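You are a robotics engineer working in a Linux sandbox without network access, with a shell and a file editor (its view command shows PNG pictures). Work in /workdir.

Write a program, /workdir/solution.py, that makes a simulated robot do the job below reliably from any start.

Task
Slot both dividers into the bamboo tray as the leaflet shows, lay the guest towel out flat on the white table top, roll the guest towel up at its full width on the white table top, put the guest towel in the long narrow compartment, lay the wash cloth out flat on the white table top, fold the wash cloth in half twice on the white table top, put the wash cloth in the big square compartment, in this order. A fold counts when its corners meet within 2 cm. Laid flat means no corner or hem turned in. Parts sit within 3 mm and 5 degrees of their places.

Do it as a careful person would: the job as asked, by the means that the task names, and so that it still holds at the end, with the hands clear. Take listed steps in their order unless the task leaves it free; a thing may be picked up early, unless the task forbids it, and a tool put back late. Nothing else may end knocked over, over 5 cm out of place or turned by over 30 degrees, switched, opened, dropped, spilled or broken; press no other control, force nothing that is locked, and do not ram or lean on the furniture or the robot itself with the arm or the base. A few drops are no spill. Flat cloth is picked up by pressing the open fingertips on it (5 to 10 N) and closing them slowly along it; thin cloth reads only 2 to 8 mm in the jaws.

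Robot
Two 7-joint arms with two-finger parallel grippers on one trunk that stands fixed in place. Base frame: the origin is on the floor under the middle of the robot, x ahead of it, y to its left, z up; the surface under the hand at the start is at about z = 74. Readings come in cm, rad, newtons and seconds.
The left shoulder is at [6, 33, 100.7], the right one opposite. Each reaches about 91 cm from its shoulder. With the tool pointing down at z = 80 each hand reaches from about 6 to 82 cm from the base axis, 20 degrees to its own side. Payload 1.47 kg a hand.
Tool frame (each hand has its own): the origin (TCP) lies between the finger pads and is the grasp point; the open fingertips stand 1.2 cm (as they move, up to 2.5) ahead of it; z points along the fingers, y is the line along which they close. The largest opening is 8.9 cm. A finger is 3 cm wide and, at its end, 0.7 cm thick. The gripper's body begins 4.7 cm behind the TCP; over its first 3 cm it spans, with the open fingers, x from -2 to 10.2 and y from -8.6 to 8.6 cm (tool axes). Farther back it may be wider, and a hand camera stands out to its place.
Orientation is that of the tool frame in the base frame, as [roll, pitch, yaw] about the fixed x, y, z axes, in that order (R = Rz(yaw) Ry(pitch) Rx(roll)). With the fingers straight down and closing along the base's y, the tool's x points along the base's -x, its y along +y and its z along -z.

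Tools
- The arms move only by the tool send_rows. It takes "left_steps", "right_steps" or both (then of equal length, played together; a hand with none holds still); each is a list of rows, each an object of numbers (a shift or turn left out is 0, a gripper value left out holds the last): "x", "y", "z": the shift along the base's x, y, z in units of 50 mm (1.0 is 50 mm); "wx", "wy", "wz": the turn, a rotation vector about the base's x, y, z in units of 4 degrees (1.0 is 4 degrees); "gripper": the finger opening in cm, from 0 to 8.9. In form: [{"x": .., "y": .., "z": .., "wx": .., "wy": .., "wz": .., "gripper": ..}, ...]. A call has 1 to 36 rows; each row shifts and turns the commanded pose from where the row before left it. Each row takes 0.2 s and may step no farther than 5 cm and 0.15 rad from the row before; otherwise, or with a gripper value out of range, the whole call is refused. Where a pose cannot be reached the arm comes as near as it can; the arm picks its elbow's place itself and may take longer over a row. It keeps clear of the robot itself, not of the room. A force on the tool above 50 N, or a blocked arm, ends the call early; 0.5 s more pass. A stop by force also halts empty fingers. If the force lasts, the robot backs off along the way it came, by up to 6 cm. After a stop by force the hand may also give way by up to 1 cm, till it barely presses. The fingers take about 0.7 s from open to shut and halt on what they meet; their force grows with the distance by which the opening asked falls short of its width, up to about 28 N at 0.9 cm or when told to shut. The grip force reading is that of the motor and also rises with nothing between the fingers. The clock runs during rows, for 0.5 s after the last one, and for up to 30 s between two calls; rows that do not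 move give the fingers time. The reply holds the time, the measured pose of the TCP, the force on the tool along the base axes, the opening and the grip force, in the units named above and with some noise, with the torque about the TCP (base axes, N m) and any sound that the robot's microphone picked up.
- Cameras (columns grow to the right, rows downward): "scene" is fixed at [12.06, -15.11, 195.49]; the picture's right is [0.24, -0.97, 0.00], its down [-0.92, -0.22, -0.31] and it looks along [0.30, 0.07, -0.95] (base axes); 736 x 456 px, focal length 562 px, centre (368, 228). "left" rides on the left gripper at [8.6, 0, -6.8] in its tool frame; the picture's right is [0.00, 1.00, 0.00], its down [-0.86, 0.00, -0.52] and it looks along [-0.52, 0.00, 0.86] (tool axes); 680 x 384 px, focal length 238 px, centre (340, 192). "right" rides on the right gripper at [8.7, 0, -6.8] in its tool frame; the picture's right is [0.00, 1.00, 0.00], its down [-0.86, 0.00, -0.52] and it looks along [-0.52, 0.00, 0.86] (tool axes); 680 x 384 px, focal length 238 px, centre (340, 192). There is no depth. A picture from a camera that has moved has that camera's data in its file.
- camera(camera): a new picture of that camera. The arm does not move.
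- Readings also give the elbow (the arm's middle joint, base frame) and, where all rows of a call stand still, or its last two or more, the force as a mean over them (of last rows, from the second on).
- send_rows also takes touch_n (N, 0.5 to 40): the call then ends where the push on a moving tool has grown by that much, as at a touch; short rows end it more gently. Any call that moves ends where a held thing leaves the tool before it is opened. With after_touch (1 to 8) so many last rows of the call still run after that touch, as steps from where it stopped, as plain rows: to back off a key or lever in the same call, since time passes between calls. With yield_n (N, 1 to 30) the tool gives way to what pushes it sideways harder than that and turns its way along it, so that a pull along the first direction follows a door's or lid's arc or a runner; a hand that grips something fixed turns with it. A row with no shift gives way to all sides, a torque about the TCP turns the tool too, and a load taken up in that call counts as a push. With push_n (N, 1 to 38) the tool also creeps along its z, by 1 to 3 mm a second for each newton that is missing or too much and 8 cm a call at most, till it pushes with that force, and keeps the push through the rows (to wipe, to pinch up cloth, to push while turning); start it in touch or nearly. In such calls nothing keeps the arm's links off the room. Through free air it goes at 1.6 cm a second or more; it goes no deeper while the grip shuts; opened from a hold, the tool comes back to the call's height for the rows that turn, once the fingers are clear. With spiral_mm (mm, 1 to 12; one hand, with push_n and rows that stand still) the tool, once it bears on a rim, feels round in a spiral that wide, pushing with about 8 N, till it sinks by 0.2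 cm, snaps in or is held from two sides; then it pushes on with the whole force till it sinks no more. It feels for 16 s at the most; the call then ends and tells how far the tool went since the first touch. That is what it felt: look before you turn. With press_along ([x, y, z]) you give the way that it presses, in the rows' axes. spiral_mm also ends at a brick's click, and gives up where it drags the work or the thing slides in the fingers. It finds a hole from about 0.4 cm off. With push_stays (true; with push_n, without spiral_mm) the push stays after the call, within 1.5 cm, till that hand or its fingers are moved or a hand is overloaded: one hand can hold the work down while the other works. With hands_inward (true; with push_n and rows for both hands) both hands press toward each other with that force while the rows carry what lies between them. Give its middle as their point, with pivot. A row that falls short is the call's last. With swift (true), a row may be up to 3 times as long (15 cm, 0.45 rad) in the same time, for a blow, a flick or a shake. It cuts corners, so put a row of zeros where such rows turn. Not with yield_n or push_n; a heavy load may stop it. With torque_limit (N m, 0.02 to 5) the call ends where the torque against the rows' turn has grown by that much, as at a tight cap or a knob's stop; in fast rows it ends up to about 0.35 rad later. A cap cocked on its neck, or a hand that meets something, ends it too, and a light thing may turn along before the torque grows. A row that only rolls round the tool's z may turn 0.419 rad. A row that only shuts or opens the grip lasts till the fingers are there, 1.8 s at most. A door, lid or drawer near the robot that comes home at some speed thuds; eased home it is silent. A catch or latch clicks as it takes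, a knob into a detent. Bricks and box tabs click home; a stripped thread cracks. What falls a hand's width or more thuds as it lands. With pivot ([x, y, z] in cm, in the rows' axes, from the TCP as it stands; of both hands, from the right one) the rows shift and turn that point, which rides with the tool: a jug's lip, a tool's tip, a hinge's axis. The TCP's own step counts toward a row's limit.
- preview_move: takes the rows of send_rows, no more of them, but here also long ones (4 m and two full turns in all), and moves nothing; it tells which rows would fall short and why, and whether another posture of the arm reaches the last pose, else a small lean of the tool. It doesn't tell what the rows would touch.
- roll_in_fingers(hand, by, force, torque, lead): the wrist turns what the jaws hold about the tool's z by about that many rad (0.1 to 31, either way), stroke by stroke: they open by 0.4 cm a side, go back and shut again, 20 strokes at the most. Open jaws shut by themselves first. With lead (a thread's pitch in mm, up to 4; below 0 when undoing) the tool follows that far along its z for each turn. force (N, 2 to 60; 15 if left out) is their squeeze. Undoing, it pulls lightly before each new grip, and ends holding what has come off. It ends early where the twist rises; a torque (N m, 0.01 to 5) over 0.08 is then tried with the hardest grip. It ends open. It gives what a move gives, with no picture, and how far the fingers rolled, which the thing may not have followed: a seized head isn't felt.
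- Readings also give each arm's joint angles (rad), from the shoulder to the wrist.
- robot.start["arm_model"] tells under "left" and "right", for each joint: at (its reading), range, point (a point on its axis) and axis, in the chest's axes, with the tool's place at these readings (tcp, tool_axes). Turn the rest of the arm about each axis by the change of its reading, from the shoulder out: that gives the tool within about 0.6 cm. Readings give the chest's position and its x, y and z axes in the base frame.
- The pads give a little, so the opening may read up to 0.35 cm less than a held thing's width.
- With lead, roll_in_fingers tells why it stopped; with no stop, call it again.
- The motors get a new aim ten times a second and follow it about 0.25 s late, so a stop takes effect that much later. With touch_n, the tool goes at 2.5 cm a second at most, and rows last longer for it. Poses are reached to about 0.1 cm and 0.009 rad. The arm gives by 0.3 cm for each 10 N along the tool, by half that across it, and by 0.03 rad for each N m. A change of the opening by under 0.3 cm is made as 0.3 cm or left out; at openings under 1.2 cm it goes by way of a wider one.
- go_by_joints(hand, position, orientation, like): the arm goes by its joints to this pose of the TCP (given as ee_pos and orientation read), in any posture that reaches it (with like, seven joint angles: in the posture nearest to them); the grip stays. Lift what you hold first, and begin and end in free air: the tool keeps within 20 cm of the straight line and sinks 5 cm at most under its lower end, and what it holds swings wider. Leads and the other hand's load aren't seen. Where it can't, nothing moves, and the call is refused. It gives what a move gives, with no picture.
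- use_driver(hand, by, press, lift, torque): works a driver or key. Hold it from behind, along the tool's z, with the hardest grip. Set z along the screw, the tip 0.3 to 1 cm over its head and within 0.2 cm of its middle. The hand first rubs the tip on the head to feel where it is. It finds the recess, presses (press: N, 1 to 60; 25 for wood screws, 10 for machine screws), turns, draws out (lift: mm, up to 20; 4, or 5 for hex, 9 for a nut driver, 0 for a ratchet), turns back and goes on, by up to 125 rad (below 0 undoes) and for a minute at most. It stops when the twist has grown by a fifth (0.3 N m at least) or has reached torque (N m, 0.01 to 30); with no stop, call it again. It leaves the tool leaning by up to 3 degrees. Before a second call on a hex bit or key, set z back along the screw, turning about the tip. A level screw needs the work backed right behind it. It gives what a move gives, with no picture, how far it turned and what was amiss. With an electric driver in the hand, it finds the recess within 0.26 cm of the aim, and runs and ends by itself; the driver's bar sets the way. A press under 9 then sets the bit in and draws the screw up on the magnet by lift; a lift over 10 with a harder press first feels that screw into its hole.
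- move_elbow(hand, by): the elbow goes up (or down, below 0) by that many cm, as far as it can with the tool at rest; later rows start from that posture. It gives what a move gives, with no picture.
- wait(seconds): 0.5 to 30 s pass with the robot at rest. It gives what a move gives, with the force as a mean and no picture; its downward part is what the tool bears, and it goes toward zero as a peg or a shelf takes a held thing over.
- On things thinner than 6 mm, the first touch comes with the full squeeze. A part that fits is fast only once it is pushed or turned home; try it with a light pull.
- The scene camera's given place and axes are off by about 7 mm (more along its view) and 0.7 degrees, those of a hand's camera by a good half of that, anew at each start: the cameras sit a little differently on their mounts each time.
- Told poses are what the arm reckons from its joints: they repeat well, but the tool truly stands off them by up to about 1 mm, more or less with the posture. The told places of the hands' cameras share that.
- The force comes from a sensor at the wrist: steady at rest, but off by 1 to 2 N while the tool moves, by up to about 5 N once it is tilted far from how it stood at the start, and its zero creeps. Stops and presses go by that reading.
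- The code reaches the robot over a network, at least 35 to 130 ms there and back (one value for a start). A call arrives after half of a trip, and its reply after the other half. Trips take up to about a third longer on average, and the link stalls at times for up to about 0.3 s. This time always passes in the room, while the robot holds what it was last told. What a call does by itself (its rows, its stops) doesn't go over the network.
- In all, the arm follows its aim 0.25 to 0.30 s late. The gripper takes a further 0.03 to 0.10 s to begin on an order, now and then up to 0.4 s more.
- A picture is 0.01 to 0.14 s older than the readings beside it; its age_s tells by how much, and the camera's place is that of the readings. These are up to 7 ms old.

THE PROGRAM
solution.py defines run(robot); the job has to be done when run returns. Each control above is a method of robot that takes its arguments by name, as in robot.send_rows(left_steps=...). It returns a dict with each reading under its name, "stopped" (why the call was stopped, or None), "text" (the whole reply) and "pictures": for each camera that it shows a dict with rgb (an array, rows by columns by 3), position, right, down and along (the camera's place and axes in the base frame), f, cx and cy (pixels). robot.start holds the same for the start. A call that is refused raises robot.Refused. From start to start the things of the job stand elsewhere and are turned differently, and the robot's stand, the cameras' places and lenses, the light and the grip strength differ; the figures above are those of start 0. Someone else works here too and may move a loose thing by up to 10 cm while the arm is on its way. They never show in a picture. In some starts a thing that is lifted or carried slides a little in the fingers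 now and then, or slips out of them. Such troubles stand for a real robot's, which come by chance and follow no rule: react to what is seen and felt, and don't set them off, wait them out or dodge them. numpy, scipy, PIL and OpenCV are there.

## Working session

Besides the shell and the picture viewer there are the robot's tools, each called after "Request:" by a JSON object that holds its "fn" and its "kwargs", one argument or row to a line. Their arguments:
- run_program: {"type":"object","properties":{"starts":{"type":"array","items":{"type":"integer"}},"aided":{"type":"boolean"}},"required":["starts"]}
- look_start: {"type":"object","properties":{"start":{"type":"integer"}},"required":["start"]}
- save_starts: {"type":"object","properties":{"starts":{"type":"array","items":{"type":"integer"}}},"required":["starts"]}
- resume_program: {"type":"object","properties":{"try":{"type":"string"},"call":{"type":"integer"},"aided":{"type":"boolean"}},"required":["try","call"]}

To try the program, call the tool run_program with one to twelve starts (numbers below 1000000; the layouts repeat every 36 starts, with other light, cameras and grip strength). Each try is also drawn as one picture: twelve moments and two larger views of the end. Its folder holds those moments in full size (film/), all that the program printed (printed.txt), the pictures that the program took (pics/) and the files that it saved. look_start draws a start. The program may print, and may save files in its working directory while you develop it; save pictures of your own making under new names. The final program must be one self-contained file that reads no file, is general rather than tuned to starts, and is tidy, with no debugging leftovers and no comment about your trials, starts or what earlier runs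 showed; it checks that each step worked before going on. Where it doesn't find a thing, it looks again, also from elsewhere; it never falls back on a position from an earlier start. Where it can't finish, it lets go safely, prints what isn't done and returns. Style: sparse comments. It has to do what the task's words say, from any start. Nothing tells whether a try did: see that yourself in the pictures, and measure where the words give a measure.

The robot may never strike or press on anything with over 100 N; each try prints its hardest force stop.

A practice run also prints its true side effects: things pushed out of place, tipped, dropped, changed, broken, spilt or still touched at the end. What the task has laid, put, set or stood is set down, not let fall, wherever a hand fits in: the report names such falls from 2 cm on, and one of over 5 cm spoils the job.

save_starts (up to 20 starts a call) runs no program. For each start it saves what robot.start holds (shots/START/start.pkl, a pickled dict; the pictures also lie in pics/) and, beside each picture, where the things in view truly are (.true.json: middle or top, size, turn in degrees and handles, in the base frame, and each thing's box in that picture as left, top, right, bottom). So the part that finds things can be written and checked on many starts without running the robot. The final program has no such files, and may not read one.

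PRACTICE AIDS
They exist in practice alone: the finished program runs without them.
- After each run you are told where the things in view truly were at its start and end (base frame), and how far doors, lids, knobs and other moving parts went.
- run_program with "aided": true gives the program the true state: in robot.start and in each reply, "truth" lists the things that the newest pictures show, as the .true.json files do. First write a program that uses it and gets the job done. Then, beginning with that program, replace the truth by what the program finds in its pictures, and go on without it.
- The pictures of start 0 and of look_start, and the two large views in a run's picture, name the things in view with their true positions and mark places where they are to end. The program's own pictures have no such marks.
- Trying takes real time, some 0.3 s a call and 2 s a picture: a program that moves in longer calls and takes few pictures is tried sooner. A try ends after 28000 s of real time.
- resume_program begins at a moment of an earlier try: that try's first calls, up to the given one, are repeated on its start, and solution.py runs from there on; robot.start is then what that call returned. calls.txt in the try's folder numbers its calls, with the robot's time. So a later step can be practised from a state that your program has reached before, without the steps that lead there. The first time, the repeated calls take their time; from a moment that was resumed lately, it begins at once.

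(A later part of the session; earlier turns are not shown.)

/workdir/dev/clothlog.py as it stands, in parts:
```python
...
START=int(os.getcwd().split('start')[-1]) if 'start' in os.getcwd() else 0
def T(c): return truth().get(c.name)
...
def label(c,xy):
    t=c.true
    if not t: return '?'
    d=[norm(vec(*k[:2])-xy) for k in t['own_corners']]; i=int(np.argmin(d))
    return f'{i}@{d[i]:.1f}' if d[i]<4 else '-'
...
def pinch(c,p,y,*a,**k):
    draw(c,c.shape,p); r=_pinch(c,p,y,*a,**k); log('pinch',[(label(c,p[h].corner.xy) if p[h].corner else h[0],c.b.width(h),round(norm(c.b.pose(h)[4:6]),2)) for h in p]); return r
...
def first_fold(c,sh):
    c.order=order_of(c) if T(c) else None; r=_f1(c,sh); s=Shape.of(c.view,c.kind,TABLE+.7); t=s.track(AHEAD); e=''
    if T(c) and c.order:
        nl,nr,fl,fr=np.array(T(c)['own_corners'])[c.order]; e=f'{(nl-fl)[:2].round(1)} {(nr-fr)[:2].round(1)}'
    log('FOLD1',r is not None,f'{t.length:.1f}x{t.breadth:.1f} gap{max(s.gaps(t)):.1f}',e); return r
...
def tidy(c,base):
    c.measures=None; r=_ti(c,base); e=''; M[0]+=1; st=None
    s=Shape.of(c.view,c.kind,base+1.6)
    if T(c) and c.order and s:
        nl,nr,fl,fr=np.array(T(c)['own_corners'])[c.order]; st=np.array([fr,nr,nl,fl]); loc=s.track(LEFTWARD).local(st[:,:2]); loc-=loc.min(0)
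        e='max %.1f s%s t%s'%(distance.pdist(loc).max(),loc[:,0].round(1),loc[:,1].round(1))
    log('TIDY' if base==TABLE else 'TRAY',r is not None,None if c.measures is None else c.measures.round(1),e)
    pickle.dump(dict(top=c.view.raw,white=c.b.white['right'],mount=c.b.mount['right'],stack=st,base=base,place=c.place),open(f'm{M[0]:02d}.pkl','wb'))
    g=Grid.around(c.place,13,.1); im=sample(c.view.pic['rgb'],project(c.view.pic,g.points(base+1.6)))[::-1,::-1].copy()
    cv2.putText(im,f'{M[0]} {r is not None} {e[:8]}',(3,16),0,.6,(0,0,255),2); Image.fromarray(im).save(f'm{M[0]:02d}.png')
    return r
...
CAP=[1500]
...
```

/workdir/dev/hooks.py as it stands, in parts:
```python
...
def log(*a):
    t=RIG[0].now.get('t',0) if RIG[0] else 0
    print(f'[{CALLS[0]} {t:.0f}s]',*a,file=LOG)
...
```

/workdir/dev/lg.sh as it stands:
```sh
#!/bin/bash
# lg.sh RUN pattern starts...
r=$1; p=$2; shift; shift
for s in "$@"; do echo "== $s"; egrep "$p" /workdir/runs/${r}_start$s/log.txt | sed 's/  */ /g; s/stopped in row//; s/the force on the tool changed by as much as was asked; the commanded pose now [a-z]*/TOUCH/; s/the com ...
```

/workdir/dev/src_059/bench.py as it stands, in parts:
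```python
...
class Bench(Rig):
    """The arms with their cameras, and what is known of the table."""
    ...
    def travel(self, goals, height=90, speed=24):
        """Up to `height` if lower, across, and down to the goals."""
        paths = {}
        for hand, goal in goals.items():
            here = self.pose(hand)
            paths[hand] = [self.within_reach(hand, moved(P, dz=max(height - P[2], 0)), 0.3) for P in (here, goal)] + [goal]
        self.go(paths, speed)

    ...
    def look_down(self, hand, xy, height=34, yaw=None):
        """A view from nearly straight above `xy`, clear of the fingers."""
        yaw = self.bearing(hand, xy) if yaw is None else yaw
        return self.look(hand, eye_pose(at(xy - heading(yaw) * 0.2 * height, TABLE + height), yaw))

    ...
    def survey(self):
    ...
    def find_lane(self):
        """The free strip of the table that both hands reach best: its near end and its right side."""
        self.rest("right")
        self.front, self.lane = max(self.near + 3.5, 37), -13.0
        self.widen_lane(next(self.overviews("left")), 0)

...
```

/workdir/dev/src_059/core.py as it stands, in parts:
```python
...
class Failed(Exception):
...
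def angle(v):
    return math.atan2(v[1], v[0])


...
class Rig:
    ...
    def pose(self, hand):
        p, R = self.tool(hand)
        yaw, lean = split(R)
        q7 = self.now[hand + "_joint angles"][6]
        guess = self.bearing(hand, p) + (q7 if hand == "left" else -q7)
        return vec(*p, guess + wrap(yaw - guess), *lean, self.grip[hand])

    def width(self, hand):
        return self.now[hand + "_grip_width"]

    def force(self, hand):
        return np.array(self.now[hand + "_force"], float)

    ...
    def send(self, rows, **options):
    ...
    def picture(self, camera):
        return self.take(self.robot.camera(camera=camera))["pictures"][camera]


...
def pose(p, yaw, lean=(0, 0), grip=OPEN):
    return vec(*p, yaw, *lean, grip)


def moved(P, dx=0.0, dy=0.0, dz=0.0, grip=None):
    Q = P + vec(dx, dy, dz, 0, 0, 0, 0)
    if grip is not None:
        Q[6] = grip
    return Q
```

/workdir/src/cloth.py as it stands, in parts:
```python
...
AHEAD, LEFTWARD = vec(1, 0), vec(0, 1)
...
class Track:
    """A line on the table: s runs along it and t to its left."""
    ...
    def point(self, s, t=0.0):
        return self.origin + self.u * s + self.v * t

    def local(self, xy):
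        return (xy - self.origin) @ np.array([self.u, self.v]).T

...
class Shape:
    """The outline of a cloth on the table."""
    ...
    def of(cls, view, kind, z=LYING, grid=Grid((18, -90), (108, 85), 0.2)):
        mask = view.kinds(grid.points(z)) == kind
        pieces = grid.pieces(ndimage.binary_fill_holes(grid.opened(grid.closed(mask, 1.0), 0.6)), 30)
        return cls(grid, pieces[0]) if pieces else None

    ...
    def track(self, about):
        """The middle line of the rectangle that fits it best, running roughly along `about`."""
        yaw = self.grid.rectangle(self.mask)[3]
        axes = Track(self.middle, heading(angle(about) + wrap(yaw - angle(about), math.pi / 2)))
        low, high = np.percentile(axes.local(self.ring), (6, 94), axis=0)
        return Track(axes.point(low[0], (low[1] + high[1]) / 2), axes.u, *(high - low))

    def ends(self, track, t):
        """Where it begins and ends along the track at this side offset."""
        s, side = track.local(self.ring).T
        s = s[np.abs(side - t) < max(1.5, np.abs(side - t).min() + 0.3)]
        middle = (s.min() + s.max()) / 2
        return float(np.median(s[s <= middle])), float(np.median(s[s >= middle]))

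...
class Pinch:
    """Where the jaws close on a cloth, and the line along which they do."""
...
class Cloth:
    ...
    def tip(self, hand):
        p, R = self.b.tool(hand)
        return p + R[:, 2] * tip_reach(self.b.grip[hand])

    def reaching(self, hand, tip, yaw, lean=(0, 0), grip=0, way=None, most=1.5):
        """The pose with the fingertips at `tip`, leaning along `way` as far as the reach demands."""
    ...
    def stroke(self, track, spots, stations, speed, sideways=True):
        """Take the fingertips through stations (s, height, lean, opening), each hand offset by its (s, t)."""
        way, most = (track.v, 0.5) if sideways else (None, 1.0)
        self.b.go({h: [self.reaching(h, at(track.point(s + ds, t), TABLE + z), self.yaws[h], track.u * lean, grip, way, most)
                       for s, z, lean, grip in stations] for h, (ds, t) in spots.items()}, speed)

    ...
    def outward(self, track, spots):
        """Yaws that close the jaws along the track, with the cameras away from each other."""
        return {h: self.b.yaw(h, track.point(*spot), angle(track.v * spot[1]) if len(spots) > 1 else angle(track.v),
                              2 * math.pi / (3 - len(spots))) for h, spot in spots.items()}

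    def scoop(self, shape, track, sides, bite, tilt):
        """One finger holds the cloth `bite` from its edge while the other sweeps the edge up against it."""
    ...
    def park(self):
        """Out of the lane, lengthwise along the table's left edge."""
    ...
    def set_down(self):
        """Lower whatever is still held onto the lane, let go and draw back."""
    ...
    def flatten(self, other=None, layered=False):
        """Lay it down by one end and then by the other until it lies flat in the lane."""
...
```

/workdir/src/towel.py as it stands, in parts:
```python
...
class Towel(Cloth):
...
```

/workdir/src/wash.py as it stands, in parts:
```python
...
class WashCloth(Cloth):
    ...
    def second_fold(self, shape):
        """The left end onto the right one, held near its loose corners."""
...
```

```bash
cd /workdir; for d in runs/060_start*; do s=${d##*start}; W=125 dev/lg.sh 060 '\] M ' $s | sed 's/^\[[0-9 s]*\] //' | awk '{ $NF=""; print}' ; done | grep -v drag | cut -c1-88 | head -130
```

```text
== 
M 1 fold max 1.7 s [1.4 0.3 0.6 1.3] t [0.1 -0.1 0.2 1.3] z [0.3 0.5 1.8 2.1] 14.4x13.8 
M 3 E4 max 2.3 s [2.1 0.5 0.6 1.8] t [-0.3 -0.3 0.6 1.6] z [0.3 0.3 1.7 2.1] 14.9x13.9 -
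M 5 Rd max 2.4 s [2.4 -0. 0.7 1.7] t [-0.4 -0.1 0.4 1.2] z [0.3 0.3 1.3 2.] 15.2x13.7 -1
M 7 H max 2.4 s [2.7 0.5 0.8 1.9] t [1.4 0.3 0.6 1.1] z [1.4 0.8 3. 3.6] 15.1x14.1 -7d 
M 8 E4 max 2.1 s [3.1 2.8 1.2 2.5] t [1.4 0.5 0.7 1.] z [1.7 0.9 3.7 3.9] 15.2x14.2 -14d
M 9 Rd max 5.0 s [4.5 -0.1 0.7 1.7] t [-1.2 0.6 0.9 1.] z [0.3 0.3 1.3 2.] 15.2x14.0 -12
M 10 H max 5.3 s [3.7 -0.4 0.3 1.2] t [-0.6 2.8 2.8 2.8] z [0.3 0.3 1.6 2.2] 15.2x15.9 -
M 11 E4 max 6.0 s [4.2 -0.1 0.2 1.4] t [-0.7 3.1 3.7 3.4] z [0.3 0.3 1.9 2.2] 15.6x15.6 
== 
M 1 fold max 2.2 s [0.1 0.5 -0. 1.8] t [1.2 1.2 1.8 0.7] z [0.3 0.8 1.2 2.] 14.3x14.7 -1
M 3 Rd max 7.3 s [4.5 0.7 0.3 2.4] t [6.6 0.4 1. -0.1] z [0.2 0.3 0.8 1.8] 13.5x16.1 -16
M 4 fold max 1.7 s [1.3 0.1 0.5 1.8] t [0.2 0.6 0.6 0.5] z [0.3 0.6 1.3 2.] 14.4x14.0 8d
== 
M 1 fold max 2.6 s [1.8 -0.1 1.1 1.] t [0.2 1. -0. 2.6] z [0.3 0.6 1.8 3.3] 14.4x14.3 0d
M 3 Rv6 max 3.4 s [2. 0.4 0.9 1.4] t [3.4 0.7 0.2 1.5] z [0.3 0.3 1.2 3.6] 14.4x12.7 0d 
M 4 Rd max 2.1 s [1.8 0.2 1.1 1.8] t [1.5 1.2 0.5 2.4] z [0.3 2.2 3.4 5.1] 14.5x13.8 6d 
M 6 E4 max 2.0 s [1.5 -0.1 0.4 1.1] t [0.5 1.8 0.1 1.6] z [0.3 0.3 2.1 3.8] 14.4x13.7 1d
M 7 Rv6 max 3.3 s [2.1 0.8 1. 1.6] t [3. 0.2 -0.1 1.6] z [0.3 0.3 2. 3.7] 14.6x13.1 0d 
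M 8 Rd max 3.5 s [1.9 0.1 0. 1.] t [-0.5 0.9 0.9 2.9] z [0.3 0.6 2.4 4.8] 14.3x13.3 8d 
M 10 E4 max 2.5 s [2.1 0.1 0.7 1.4] t [0.1 0.1 0.1 2.3] z [0.3 0.3 1.9 3.5] 14.7x14.0 7d
M 12 Rv6 max 3.6 s [2.4 0.8 0.5 1.] t [3. -0.2 1. 2.8] z [0.3 0.3 1.6 3.4] 14.6x13.9 15d
== 
M 1 fold max 1.4 s [0.7 0. -0.1 1.2] t [0.1 0.4 0.2 0.7] z [0.3 1.2 1.9 2.3] 14.0x14.1 3
M 2 E4 max 2.7 s [2.2 -0.3 -0.2 1.5] t [-0.1 0.9 0.4 0.3] z [0.3 0.6 1.7 2.7] 14.9x13.9 
M 3 E1 max 2.6 s [1.8 -0.4 -0.4 1.2] t [0.2 1.4 0.9 0.3] z [0.3 0.7 1.6 2.4] 14.6x13.9 -
M 4 H max 6.7 s [5.8 -0.2 -0.2 1.1] t [-1.4 1.6 1.5 1.4] z [0.3 0.8 1.4 2.] 15.9x15.1 -1
M 5 fold max 1.7 s [1. 0.5 0.2 1.9] t [0.5 1. 0.9 0.5] z [0.3 0.6 1.4 2.1] 14.6x14.2 0d 
M 7 E4 max 4.1 s [3.3 0.5 0.1 1.9] t [-0.9 1.2 1.7 1.] z [0.3 0.3 0.8 2.3] 15.8x14.8 -14
== 
M 1 fold max 1.4 s [1. -0.1 -0.1 1.3] t [0.3 0.5 0.4 0.6] z [0.3 0.7 1.3 2.] 14.2x14.0 0
M 2 E1 max 1.5 s [0.9 -0.3 0.1 1.2] t [0.4 0.8 0.3 0.5] z [0.3 0.8 1.3 2.1] 14.3x13.8 3d
M 3 H max 3.3 s [2.2 0. 0.9 2.] t [-0.6 1.9 0.4 0.3] z [0.6 0.4 0.9 1.7] 15.0x14.2 5d 
M 4 E4 max 3.6 s [3.4 -0.2 0.7 1.2] t [3.3 3.2 1.5 1.1] z [0.2 0.3 0.3 1.2] 15.7x14.3 16
M 6 E1 max 4.7 s [3.8 -0.6 0.3 0.5] t [1.1 2.7 0.6 0.4] z [0.3 0.3 0.4 1.2] 15.6x14.1 15
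== 
M 1 fold max 2.6 s [1.3 0. 1.2 1.] t [-0.1 2.1 0.6 1.1] z [0.3 0.6 1.3 1.9] 14.0x14.5 0d
M 2 H max 4.0 s [1.5 0.1 1.1 0.1] t [-0.9 2.9 1.1 1.6] z [0.3 0.6 1.4 1.8] 13.7x14.8 0d 
M 3 E4 max 7.8 s [4.6 -0.8 0.6 0.3] t [-0.9 4.7 2.2 2.2] z [0.6 0.3 0.4 0.9] 15.7x15.5 3
M 4 fold max 1.6 s [0.9 1.3 0.2 1.3] t [0.3 0.6 1.5 0.3] z [0.3 1. 1.4 2.2] 14.3x14.2 1d
M 5 E1 max 1.8 s [1.3 1. 0.2 1.1] t [0.5 0.6 1.8 0.7] z [0.3 1.1 1.4 1.8] 14.3x14.3 3d 
M 6 H max 2.3 s [2.4 1.5 0.3 1.7] t [0.9 0.8 2.1 0.7] z [1.8 3.6 2.8 4.1] 14.6x14.5 10d 
== 
M 1 fold max 2.2 s [0.9 0. 1.9 1.8] t [-0. 1.3 0.1 0.2] z [0.3 0.8 0.9 2.4] 14.4x14.5 1d
M 2 F max 3.5 s [2.3 -0.5 1.2 0.8] t [0.1 2.2 0.4 0.5] z [0.3 0.3 0.5 1.9] 14.6x14.3 7d 
M 3 G max 3.8 s [3.8 -0.1 0.4 0.6] t [1.5 1.3 0.6 0.6] z [0.3 0.3 1.1 2.3] 15.0x14.1 12d
M 4 Rv max 5.3 s [4.4 1.1 1.4 1.6] t [4.4 0.7 0.2 -0.1] z [0.3 0.3 0.4 1.5] 15.2x11.5 5d
== 
M 1 fold max 1.3 s [1.1 -0.1 0.3 1.2] t [0.3 0.6 0.5 0.7] z [0.3 1.2 1.7 2.2] 14.4x14.3 
M 2 Ru max 2.0 s [1. -0.7 0.2 1.] t [3.1 2.6 2.5 1.5] z [0.3 1.1 1.5 1.9] 12.9x15.0 -3d 
M 4 Rv max 2.0 s [1.1 -0.3 0.6 1.6] t [1.6 0.8 0.7 0.5] z [0.3 1. 1.5 2.] 14.4x13.3 -11d
M 6 Rd max 1.9 s [1.3 -0.5 0.3 1.4] t [0.5 0.7 0.5 0.4] z [0.3 1.2 1.6 2.1] 15.0x13.8 -1
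M 7 Ru max 1.8 s [0.5 -0.6 -0.1 1.2] t [1.3 1.2 1.1 0.9] z [0.3 1.4 1.8 2.1] 13.2x14.7 -
M 9 Rv max 2.4 s [0.9 -0.2 0.3 1.6] t [2.7 1.4 0.6 0.4] z [0.3 1.1 1.4 1.7] 14.8x13.2 -1
M 11 Rd max 1.8 s [0.4 -0.7 -0.2 1.1] t [1.7 0.9 0.8 0.5] z [0.3 1. 1.5 1.9] 14.2x13.2 -
M 13 Ru max 1.6 s [0.5 -0.1 -0. 1.5] t [2.7 1.8 1.9 1.5] z [0.3 1.3 1.9 2.] 13.4x14.6 -2
== 
M 1 fold max 1.9 s [1.3 0.4 0.4 2.] t [-0.2 0.3 -0. 0.9] z [0.3 1.1 1.6 2.6] 14.5x13.6 -
M 3 G max 3.0 s [2. 0. 0. 2.6] t [-0.3 2. 0.7 0.3] z [0.3 0.8 1.2 2.3] 15.2x13.7 -4d 
M 5 F max 2.7 s [2.4 0.9 -0.2 1.9] t [0.1 1.5 1. 0.1] z [0.3 0.8 1.2 2.3] 15.4x13.9 -10d
M 6 Ru max 3.5 s [3.4 0.7 -0.1 1.4] t [1.3 2.5 2. 1.3] z [0.3 0.3 0.7 1.8] 11.3x15.5 -10
M 7 G max 3.7 s [3.5 1.1 -0.1 1.1] t [0.7 1.9 1.3 0.5] z [0.4 0.5 0.9 2.1] 15.7x14.3 -3d
M 8 F max 3.5 s [3.4 0.4 0. 1.4] t [0.4 1.9 0.9 0.2] z [0.3 0.3 0.8 2.3] 15.6x14.2 -3d 
== 
M 1 fold max 1.6 s [1.7 0.1 0.1 1.7] t [0.2 0.6 0.4 0.6] z [0.3 1.2 1.9 2.2] 14.2x14.2 0
M 2 Rv max 2.0 s [1.4 -0.1 -0. 1.5] t [0.9 1.5 0.9 0.3] z [0.3 1.1 1.9 2.1] 14.2x14.0 1d
M 4 Ru max 2.9 s [0.7 -0.1 1.2 2.7] t [1.5 1.1 0.5 0.2] z [0.4 1.3 2. 2.] 14.8x14.3 -5d 
M 6 F max 4.1 s [1.2 0.4 -0.4 2.6] t [2.3 1.5 2.9 0.1] z [0.3 1.2 2.2 1.6] 14.8x14.8 -4d
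M 8 Rv max 3.8 s [1.3 0.3 -0.5 2.4] t [2.4 1.3 2.5 0.1] z [0.3 0.8 2.1 1.5] 14.7x14.2 -2
M 10 Ru max 3.5 s [1.2 0.4 -0.1 2.6] t [2.2 1.6 2.5 0.2] z [0.3 1.2 2.2 1.4] 14.8x14.6 -
M 12 F max 5.0 s [2. 1.1 -0.8 2.6] t [1.7 1.3 3.8 0.1] z [0.3 1.1 1.8 1.2] 15.4x14.7 -27
== 
M 1 fold max 1.2 s [1.4 0.7 0.5 1.6] t [0.3 0.7 0.5 0.1] z [0.3 0.5 1.8 2.3] 14.4x14.1 3
M 2 Rv max 3.2 s [1.6 1.7 0.5 1.8] t [3.3 3. 0.7 0.1] z [0.9 0.3 2.5 3.1] 14.3x13.9 5d 
M 4 Rd max 2.3 s [0.7 0.4 -0.1 1.2] t [2.3 0.9 0.7 0.1] z [0.8 0.3 1.7 2.4] 14.2x14.0 5d
M 6 Ru max 1.4 s [0.8 -0.1 -0.2 1.2] t [1.4 1. 1. 0.7] z [0.3 0.6 1.7 2.5] 14.0x14.2 0d 
M 7 Rv max 1.8 s [1.5 0.6 0.2 1.8] t [1. 0.1 0.8 -0.] z [0.3 0.3 1.7 2.3] 14.7x13.0 0d 
M 9 Rd max 1.7 s [1.4 0.1 -0.1 1.2] t [-0.4 0.1 0.5 0.2] z [0.3 0.5 1.7 2.5] 14.7x13.7 0
M 10 Ru max 1.1 s [0.8 -0.2 -0.2 0.8] t [0.8 0.9 1.4 1.1] z [0.3 0.8 1.7 2.1] 12.7x14.8 
== 
M 1 fold max 1.5 s [0.4 -0. -0.3 1.1] t [0.2 0.5 0.9 1.5] z [0.3 0.8 1.5 2.1] 14.3x13.9 
M 3 Ru max 4.7 s [4.4 0.3 -0.2 1.5] t [0.4 0.1 1.2 1.6] z [0.3 0.3 1. 2.5] 13.0x13.8 4d 
M 4 Rv6 max 4.3 s [2.9 -0.1 -0.2 1.9] t [3.4 0.3 1. 1.7] z [0.2 0.8 2.4 3.] 14.1x13.4 4d
M 5 G max 3.5 s [3.4 1.3 0.2 -0.] t [1.2 1.3 0.7 2.] z [0.3 0.3 0.9 1.5] 15.1x14.1 7d 
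M 7 Ru max 3.1 s [2.5 0.6 -0.6 -0.1] t [1. 1.8 1.2 2.6] z [0.3 0.3 0.6 1.3] 13.6x14.1 13
M 9 Rv6 max 4.6 s [4.6 1.1 0.3 0.4] t [-0.1 1.5 0.6 1.9] z [0.3 0.3 0.7 1.3] 15.2x13.7 1
```

```bash
cd /workdir; for d in runs/060_start*; do s=${d##*start}; W=125 dev/lg.sh 060 '\] M |EDGE' $s | sed 's/^\[[0-9 s]*\] //' | awk '/^EDGE/{w=$3} /^M/{ if ($3 ~ /^E/) print $3, "w",w, prev, "->", $5, $7,$8,$9,$10,$11; prev=$5" "$7" "$8" "$9" "$10" "$11}' ; done; W=110 dev/lg.sh 061 'TIDY|TRAY|pinch ..\x27r' 7 9 19 28 13 16 | cut -c1-140
```

```text
E4 w 1.12 1.7 [1.3 0.2 0.6 1.2] t -> 2.3 [2.1 0.5 0.6 1.8] t
E4 w 1.15 2.4 [2.7 0.5 0.8 1.9] t -> 2.1 [3.1 2.8 1.2 2.5] t
E4 w 1.05 5.3 [3.7 -0.4 0.3 1.2] t -> 6.0 [4.2 -0.1 0.2 1.4] t
E4 w 1.16 2.3 [2.1 -0. 0.9 1.2] t -> 2.0 [1.5 -0.1 0.4 1.1] t
E4 w 1.39 3.6 [2.1 0. 0.2 0.6] t -> 2.5 [2.1 0.1 0.7 1.4] t
E4 w 1.55 1.4 [0.7 0. -0.1 1.2] t -> 2.7 [2.2 -0.3 -0.2 1.5] t
E1 w 1.12 2.7 [2.2 -0.3 -0.2 1.5] t -> 2.6 [1.8 -0.4 -0.4 1.2] t
E4 w 1.53 1.8 [0.9 0.5 0.2 1.9] t -> 4.1 [3.3 0.5 0.1 1.9] t
E1 w 0.92 1.4 [1. -0.1 -0.1 1.3] t -> 1.5 [0.9 -0.3 0.1 1.2] t
E4 w 0.92 3.3 [2.2 0. 0.9 2.] t -> 3.6 [3.4 -0.2 0.7 1.2] t
E1 w 0.84 3.5 [3.6 0.1 0.9 1.5] t -> 4.7 [3.8 -0.6 0.3 0.5] t
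E4 w 0.87 4.0 [1.5 0.1 1.1 0.1] t -> 7.8 [4.6 -0.8 0.6 0.3] t
E1 w 0.93 1.6 [0.9 1.3 0.2 1.3] t -> 1.8 [1.3 1. 0.2 1.1] t
== 7
[126 284s] TIDY True [14.5 12.2 1.8 1.9 13.6 0.6 153.] max 1.4 s[0.8 0.1 0. 1.4] t[0. 0.3 0.4 0.6]
[138 314s] TRAY False [16.3 13.9 1.8 1.9 14.2 1.4 161.2] max 5.4 s[5. 0.8 0. 2.] t[0. 1.5 2. 1.6]
[277 669s] TIDY True [14.2 12.1 1.7 1.7 14.1 0.8 147.5] max 1.4 s[0.7 0. 0.2 1.4] t[0. 0.4 0.1 0.2]
[289 700s] TRAY True [14.4 12.9 1.1 1.3 14. 0.7 162.8] max 1.8 s[1.5 0. 0.7 1.7] t[0.4 0.6 0.1 0.]
== 9
[118 272s] TIDY True [14.4 12.6 1.4 1.5 13.7 0.6 158.3] max 1.0 s[0.8 0.1 0. 0.9] t[0. 0.5 0. 0.4]
[244 614s] TIDY True [14.3 12.3 1.5 1.6 13.7 0.3 161.] max 1.3 s[1.1 0.4 0. 1.3] t[0. 0.5 0.5 0.8]
[256 643s] TRAY True [14.6 13.1 1. 1.1 14.3 1. 170.9] max 6.2 s[3.3 0.2 0. 1.2] t[5.2 0.3 0. 0.1]
== 19
[108 240s] TIDY True [13.9 11.6 1.7 1.8 14.1 0.9 149.7] max 1.4 s[0.3 0. 0.8 1.4] t[0. 0.2 0.6 0.2]
[120 268s] TRAY True [14.4 12.9 1. 1.2 14. 0.6 164.1] max 1.4 s[1.4 0. 0.4 0.9] t[0. 0.2 0.5 0.4]
[213 509s] TIDY True [14.6 12.2 2. 2.1 13.8 0.8 163.8] max 2.0 s[0.8 0.4 0. 1.9] t[0.1 0. 0.6 0.]
[225 538s] TRAY False [16.8 14. 2.1 2.2 15.1 2. 179.8] max 6.9 s[5.9 0.9 0. 2.] t[0. 3.2 3.6 2.9]
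== 28
[102 234s] TIDY True [14.3 12.5 1.4 1.5 14.2 0.9 172.7] max 1.3 s[1. 0.4 0. 1.2] t[0.1 0.6 0.5 0.]
[114 264s] TRAY True [14.3 12.5 1.1 1.2 14.3 0.9 167.1] max 1.6 s[0.8 0. 0. 1.3] t[0.1 0.3 0.9 0.]
[255 693s] TIDY True [14.6 12.2 2. 2. 14.2 0.9 170.7] max 1.3 s[0.9 0.2 0. 1.3] t[0. 0.5 0.1 0.]
== 13
[207 372s] TIDY False [14.4 11.6 2.4 2.4 14.2 1. 153.7] max 2.4 s[1. 0. 0.5 2.4] t[0.1 0.5 0.3 0.]
== 16
```

```bash
cd /workdir; cp -r src dev/src_061; cat > dev/x_pad.py <<'EOF'
from clothlog import *
K=[0]
H='right'
def measure(c,tag):
    b=c.b; K[0]+=1
    v=b.look_down(H,c.place,27,0.9); t=T(c); sh=Shape.of(v,c.kind,TABLE+1.6); c.view=v; c.shape=sh; c.place=sh.middle
    tr=sh.track(LEFTWARD); k=np.array(t['own_corners'])[c.order]; nl,nr,fl,fr=k
    stack=np.array([fr,nr,nl,fl]); loc=tr.local(stack[:,:2]); loc[:,1]+=tr.breadth/2
    mx=distance.pdist(k[:,:2]).max()
    log('M',K[0],tag,'max %.1f'%mx,'s',loc[:,0].round(1),'t',loc[:,1].round(1),'z',(stack[:,2]-74).round(1),'%.1fx%.1f %.0fd'%(tr.length,tr.breadth,math.degrees(angle(tr.u))-90),t['top_z'])
    pickle.dump(dict(top=v.raw,true=t,stack=stack,white=b.white[H],mount=b.mount[H],tag=tag,max=mx,base=TABLE,place=c.place),open(f'k{K[0]:02d}.pkl','wb'))
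    return sh,tr,stack,mx
def shot(c,tag,suffix='x'):
    c.b.send({H:[{}]}); im=c.b.picture(H)['rgb'][84:384,170:510].copy(); cv2.putText(im,f'{K[0]+1} {tag} {c.b.width(H):.2f}',(4,18),0,.65,(255,0,0),2); Image.fromarray(im).save(f'k{K[0]+1:02d}{suffix}.png')
def lay(c,sh,track,s,side,bite,tag):
    b=c.b; w=b.width(H)
    c.stroke(track,{H:(s,side)},[(0,3,0,0),(4,9,0,0),(4,16,0,0)],8); shot(c,tag)
    tr=Track(sh.middle+np.clip(c.spot-sh.middle,-4,4),track.u); k=bite-4.5
    over=lambda s,z,g=0.:c.reaching(H,at(tr.point(s+k,side),TABLE+z),c.yaws[H],grip=g,way=tr.v)
    b.go({H:[over(8,16),over(8,13-k),over(6,10.5-k),over(1,6.5),over(-1.5,3.8),over(-2.3,2.0)]},8)
    b.go({H:[over(-2.5,2.0,1.8),over(-3.6,2.2,3.4),over(-4.6,2.6,5),over(-4.6,2.6,5),over(-4.8,9,5)]},4); c.place=tr.origin; log('EDGE w',w)
def edge(c,sh,tr,tag,side,bite,tilt):
    s=c.scoop(sh,tr,{H:side},bite,tilt); lay(c,sh,tr,s,side,bite,tag)
def gather(c,sh,tr,tag,side,bite,top,most=.45):
    b=c.b; hold=sh.ends(tr,side)[0]+bite; spots={H:(hold,side)}; grip=bite+1.5
    def jaws(g,dz=0):
        gap=max(g,1.0); lean=min(math.asin(min(top/(gap+.7),1)),most)
        low=max(0.7*math.sin(lean),top-gap*math.sin(lean) if lean==most else 0)
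        return (-gap/2*math.cos(lean),low+gap/2*math.sin(lean)+dz,lean,g)
    c.yaws=c.outward(tr,spots); s,z,lean,g=jaws(grip)
    b.travel({H:c.reaching(H,at(tr.point(hold+s,side),TABLE+6),c.yaws[H],tr.u*lean,grip,tr.v,.5)},88)
    c.stroke(tr,spots,[jaws(grip,2),jaws(grip),jaws(grip)],6); f=b.force(H)
    c.stroke(tr,spots,[jaws(g) for g in np.linspace(grip,0,11)[1:]]+[jaws(0)]*2,12); log('GATHER',f,b.force(H))
    lay(c,sh,tr,hold,side,bite,tag)
def ridge(c,sh,tr,tag,side,s,grip,push=8):
    b=c.b; s+=sh.ends(tr,side)[0]; spots={H:(s,side)}; yaws=c.outward(tr,spots)
    c.pinch({H:Pinch(tr.point(s,side),tr.u)},yaws,grip,6,push=push); w=b.width(H); z=c.tip(H)[2]-TABLE
    c.stroke(tr,spots,[(0,3,0,0),(1,9,0,0),(1,14,0,0)],8); shot(c,tag)
    to=Track(sh.middle+np.clip(c.spot-sh.middle,-4,4),tr.u); e=s-tr.length/2
    over=lambda s,z,g=0.:c.reaching(H,at(to.point(s+e,side),TABLE+z),c.yaws[H],grip=g,way=tr.v)
    b.go({H:[over(5,14),over(5,8),over(1.5,4.5),over(0,2.6),over(0,z+.3)]},8)
    b.send({H:[{"gripper":float(g)} for g in np.linspace(w,grip,8)[1:]]+[{}]},push_n=3)
    b.go({H:moved(b.pose(H),dz=6)},10); c.place=to.origin; log('EDGE w',w,'z',round(z,2))
VAR={'G13':lambda *a:gather(*a,-1.5,4.5,1.3),
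     'G17':lambda *a:gather(*a,-1.5,4.5,1.7),
     'G13b':lambda *a:gather(*a,-2.5,5.5,1.3),
     'G15c':lambda *a:gather(*a,-3.5,5.0,1.5),
     'E33':lambda *a:edge(*a,-1.5,4.5,.33),
     'E30b':lambda *a:edge(*a,-2.5,5.8,.28),
     'R5':lambda *a:ridge(*a,-2,5.5,8.5),
     'R4':lambda *a:ridge(*a,-2,4.6,6.5,10)}
def experiment(robot,names,**kw):
    b=Bench(robot); t=Towel(b); c=WashCloth(b)
    for k,v in kw.items(): setattr(c,k,v)
    b.survey(); b.find_lane(); t.park(); i=0
    for n in range(5):
        sh=c.flatten(t,n>0)
        try:
            sh=c.first_fold(sh)
            if not sh: continue
            c.second_fold(sh); c.spot=c.place+vec(2,2)
            sh,tr,stack,mx=measure(c,'fold')
            while mx<3.2:
                if b.now['t']>CAP[0]: raise Failed('cap')
                v=names[i%len(names)]; i+=1; VAR[v](c,sh,tr,v); sh,tr,stack,mx=measure(c,v)
        except (Slipped,Blocked) as e: log('EXC',str(e)[:60]); c.set_down()
EOF
cat > solution.py <<'EOF'
import sys; sys.path[:0]=['/workdir/dev']
from clothlog import START,CAP,log,Failed
CAP[0]=560
V={0:['G13','G17'],1:['G17','G13'],2:['G13b','G15c'],3:['G15c','G13b'],4:['E33','E30b'],5:['E30b','E33'],6:['R5','R4'],8:['R4','R5'],
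   10:['G13','G13b'],11:['G17','G15c'],12:['E33','R5'],14:['R5','E30b']}
def run(robot):
    import x_pad
    try: x_pad.experiment(robot,V[START])
    except Failed as e: log('FAILED',e)
EOF
```

```text
(no output)
```

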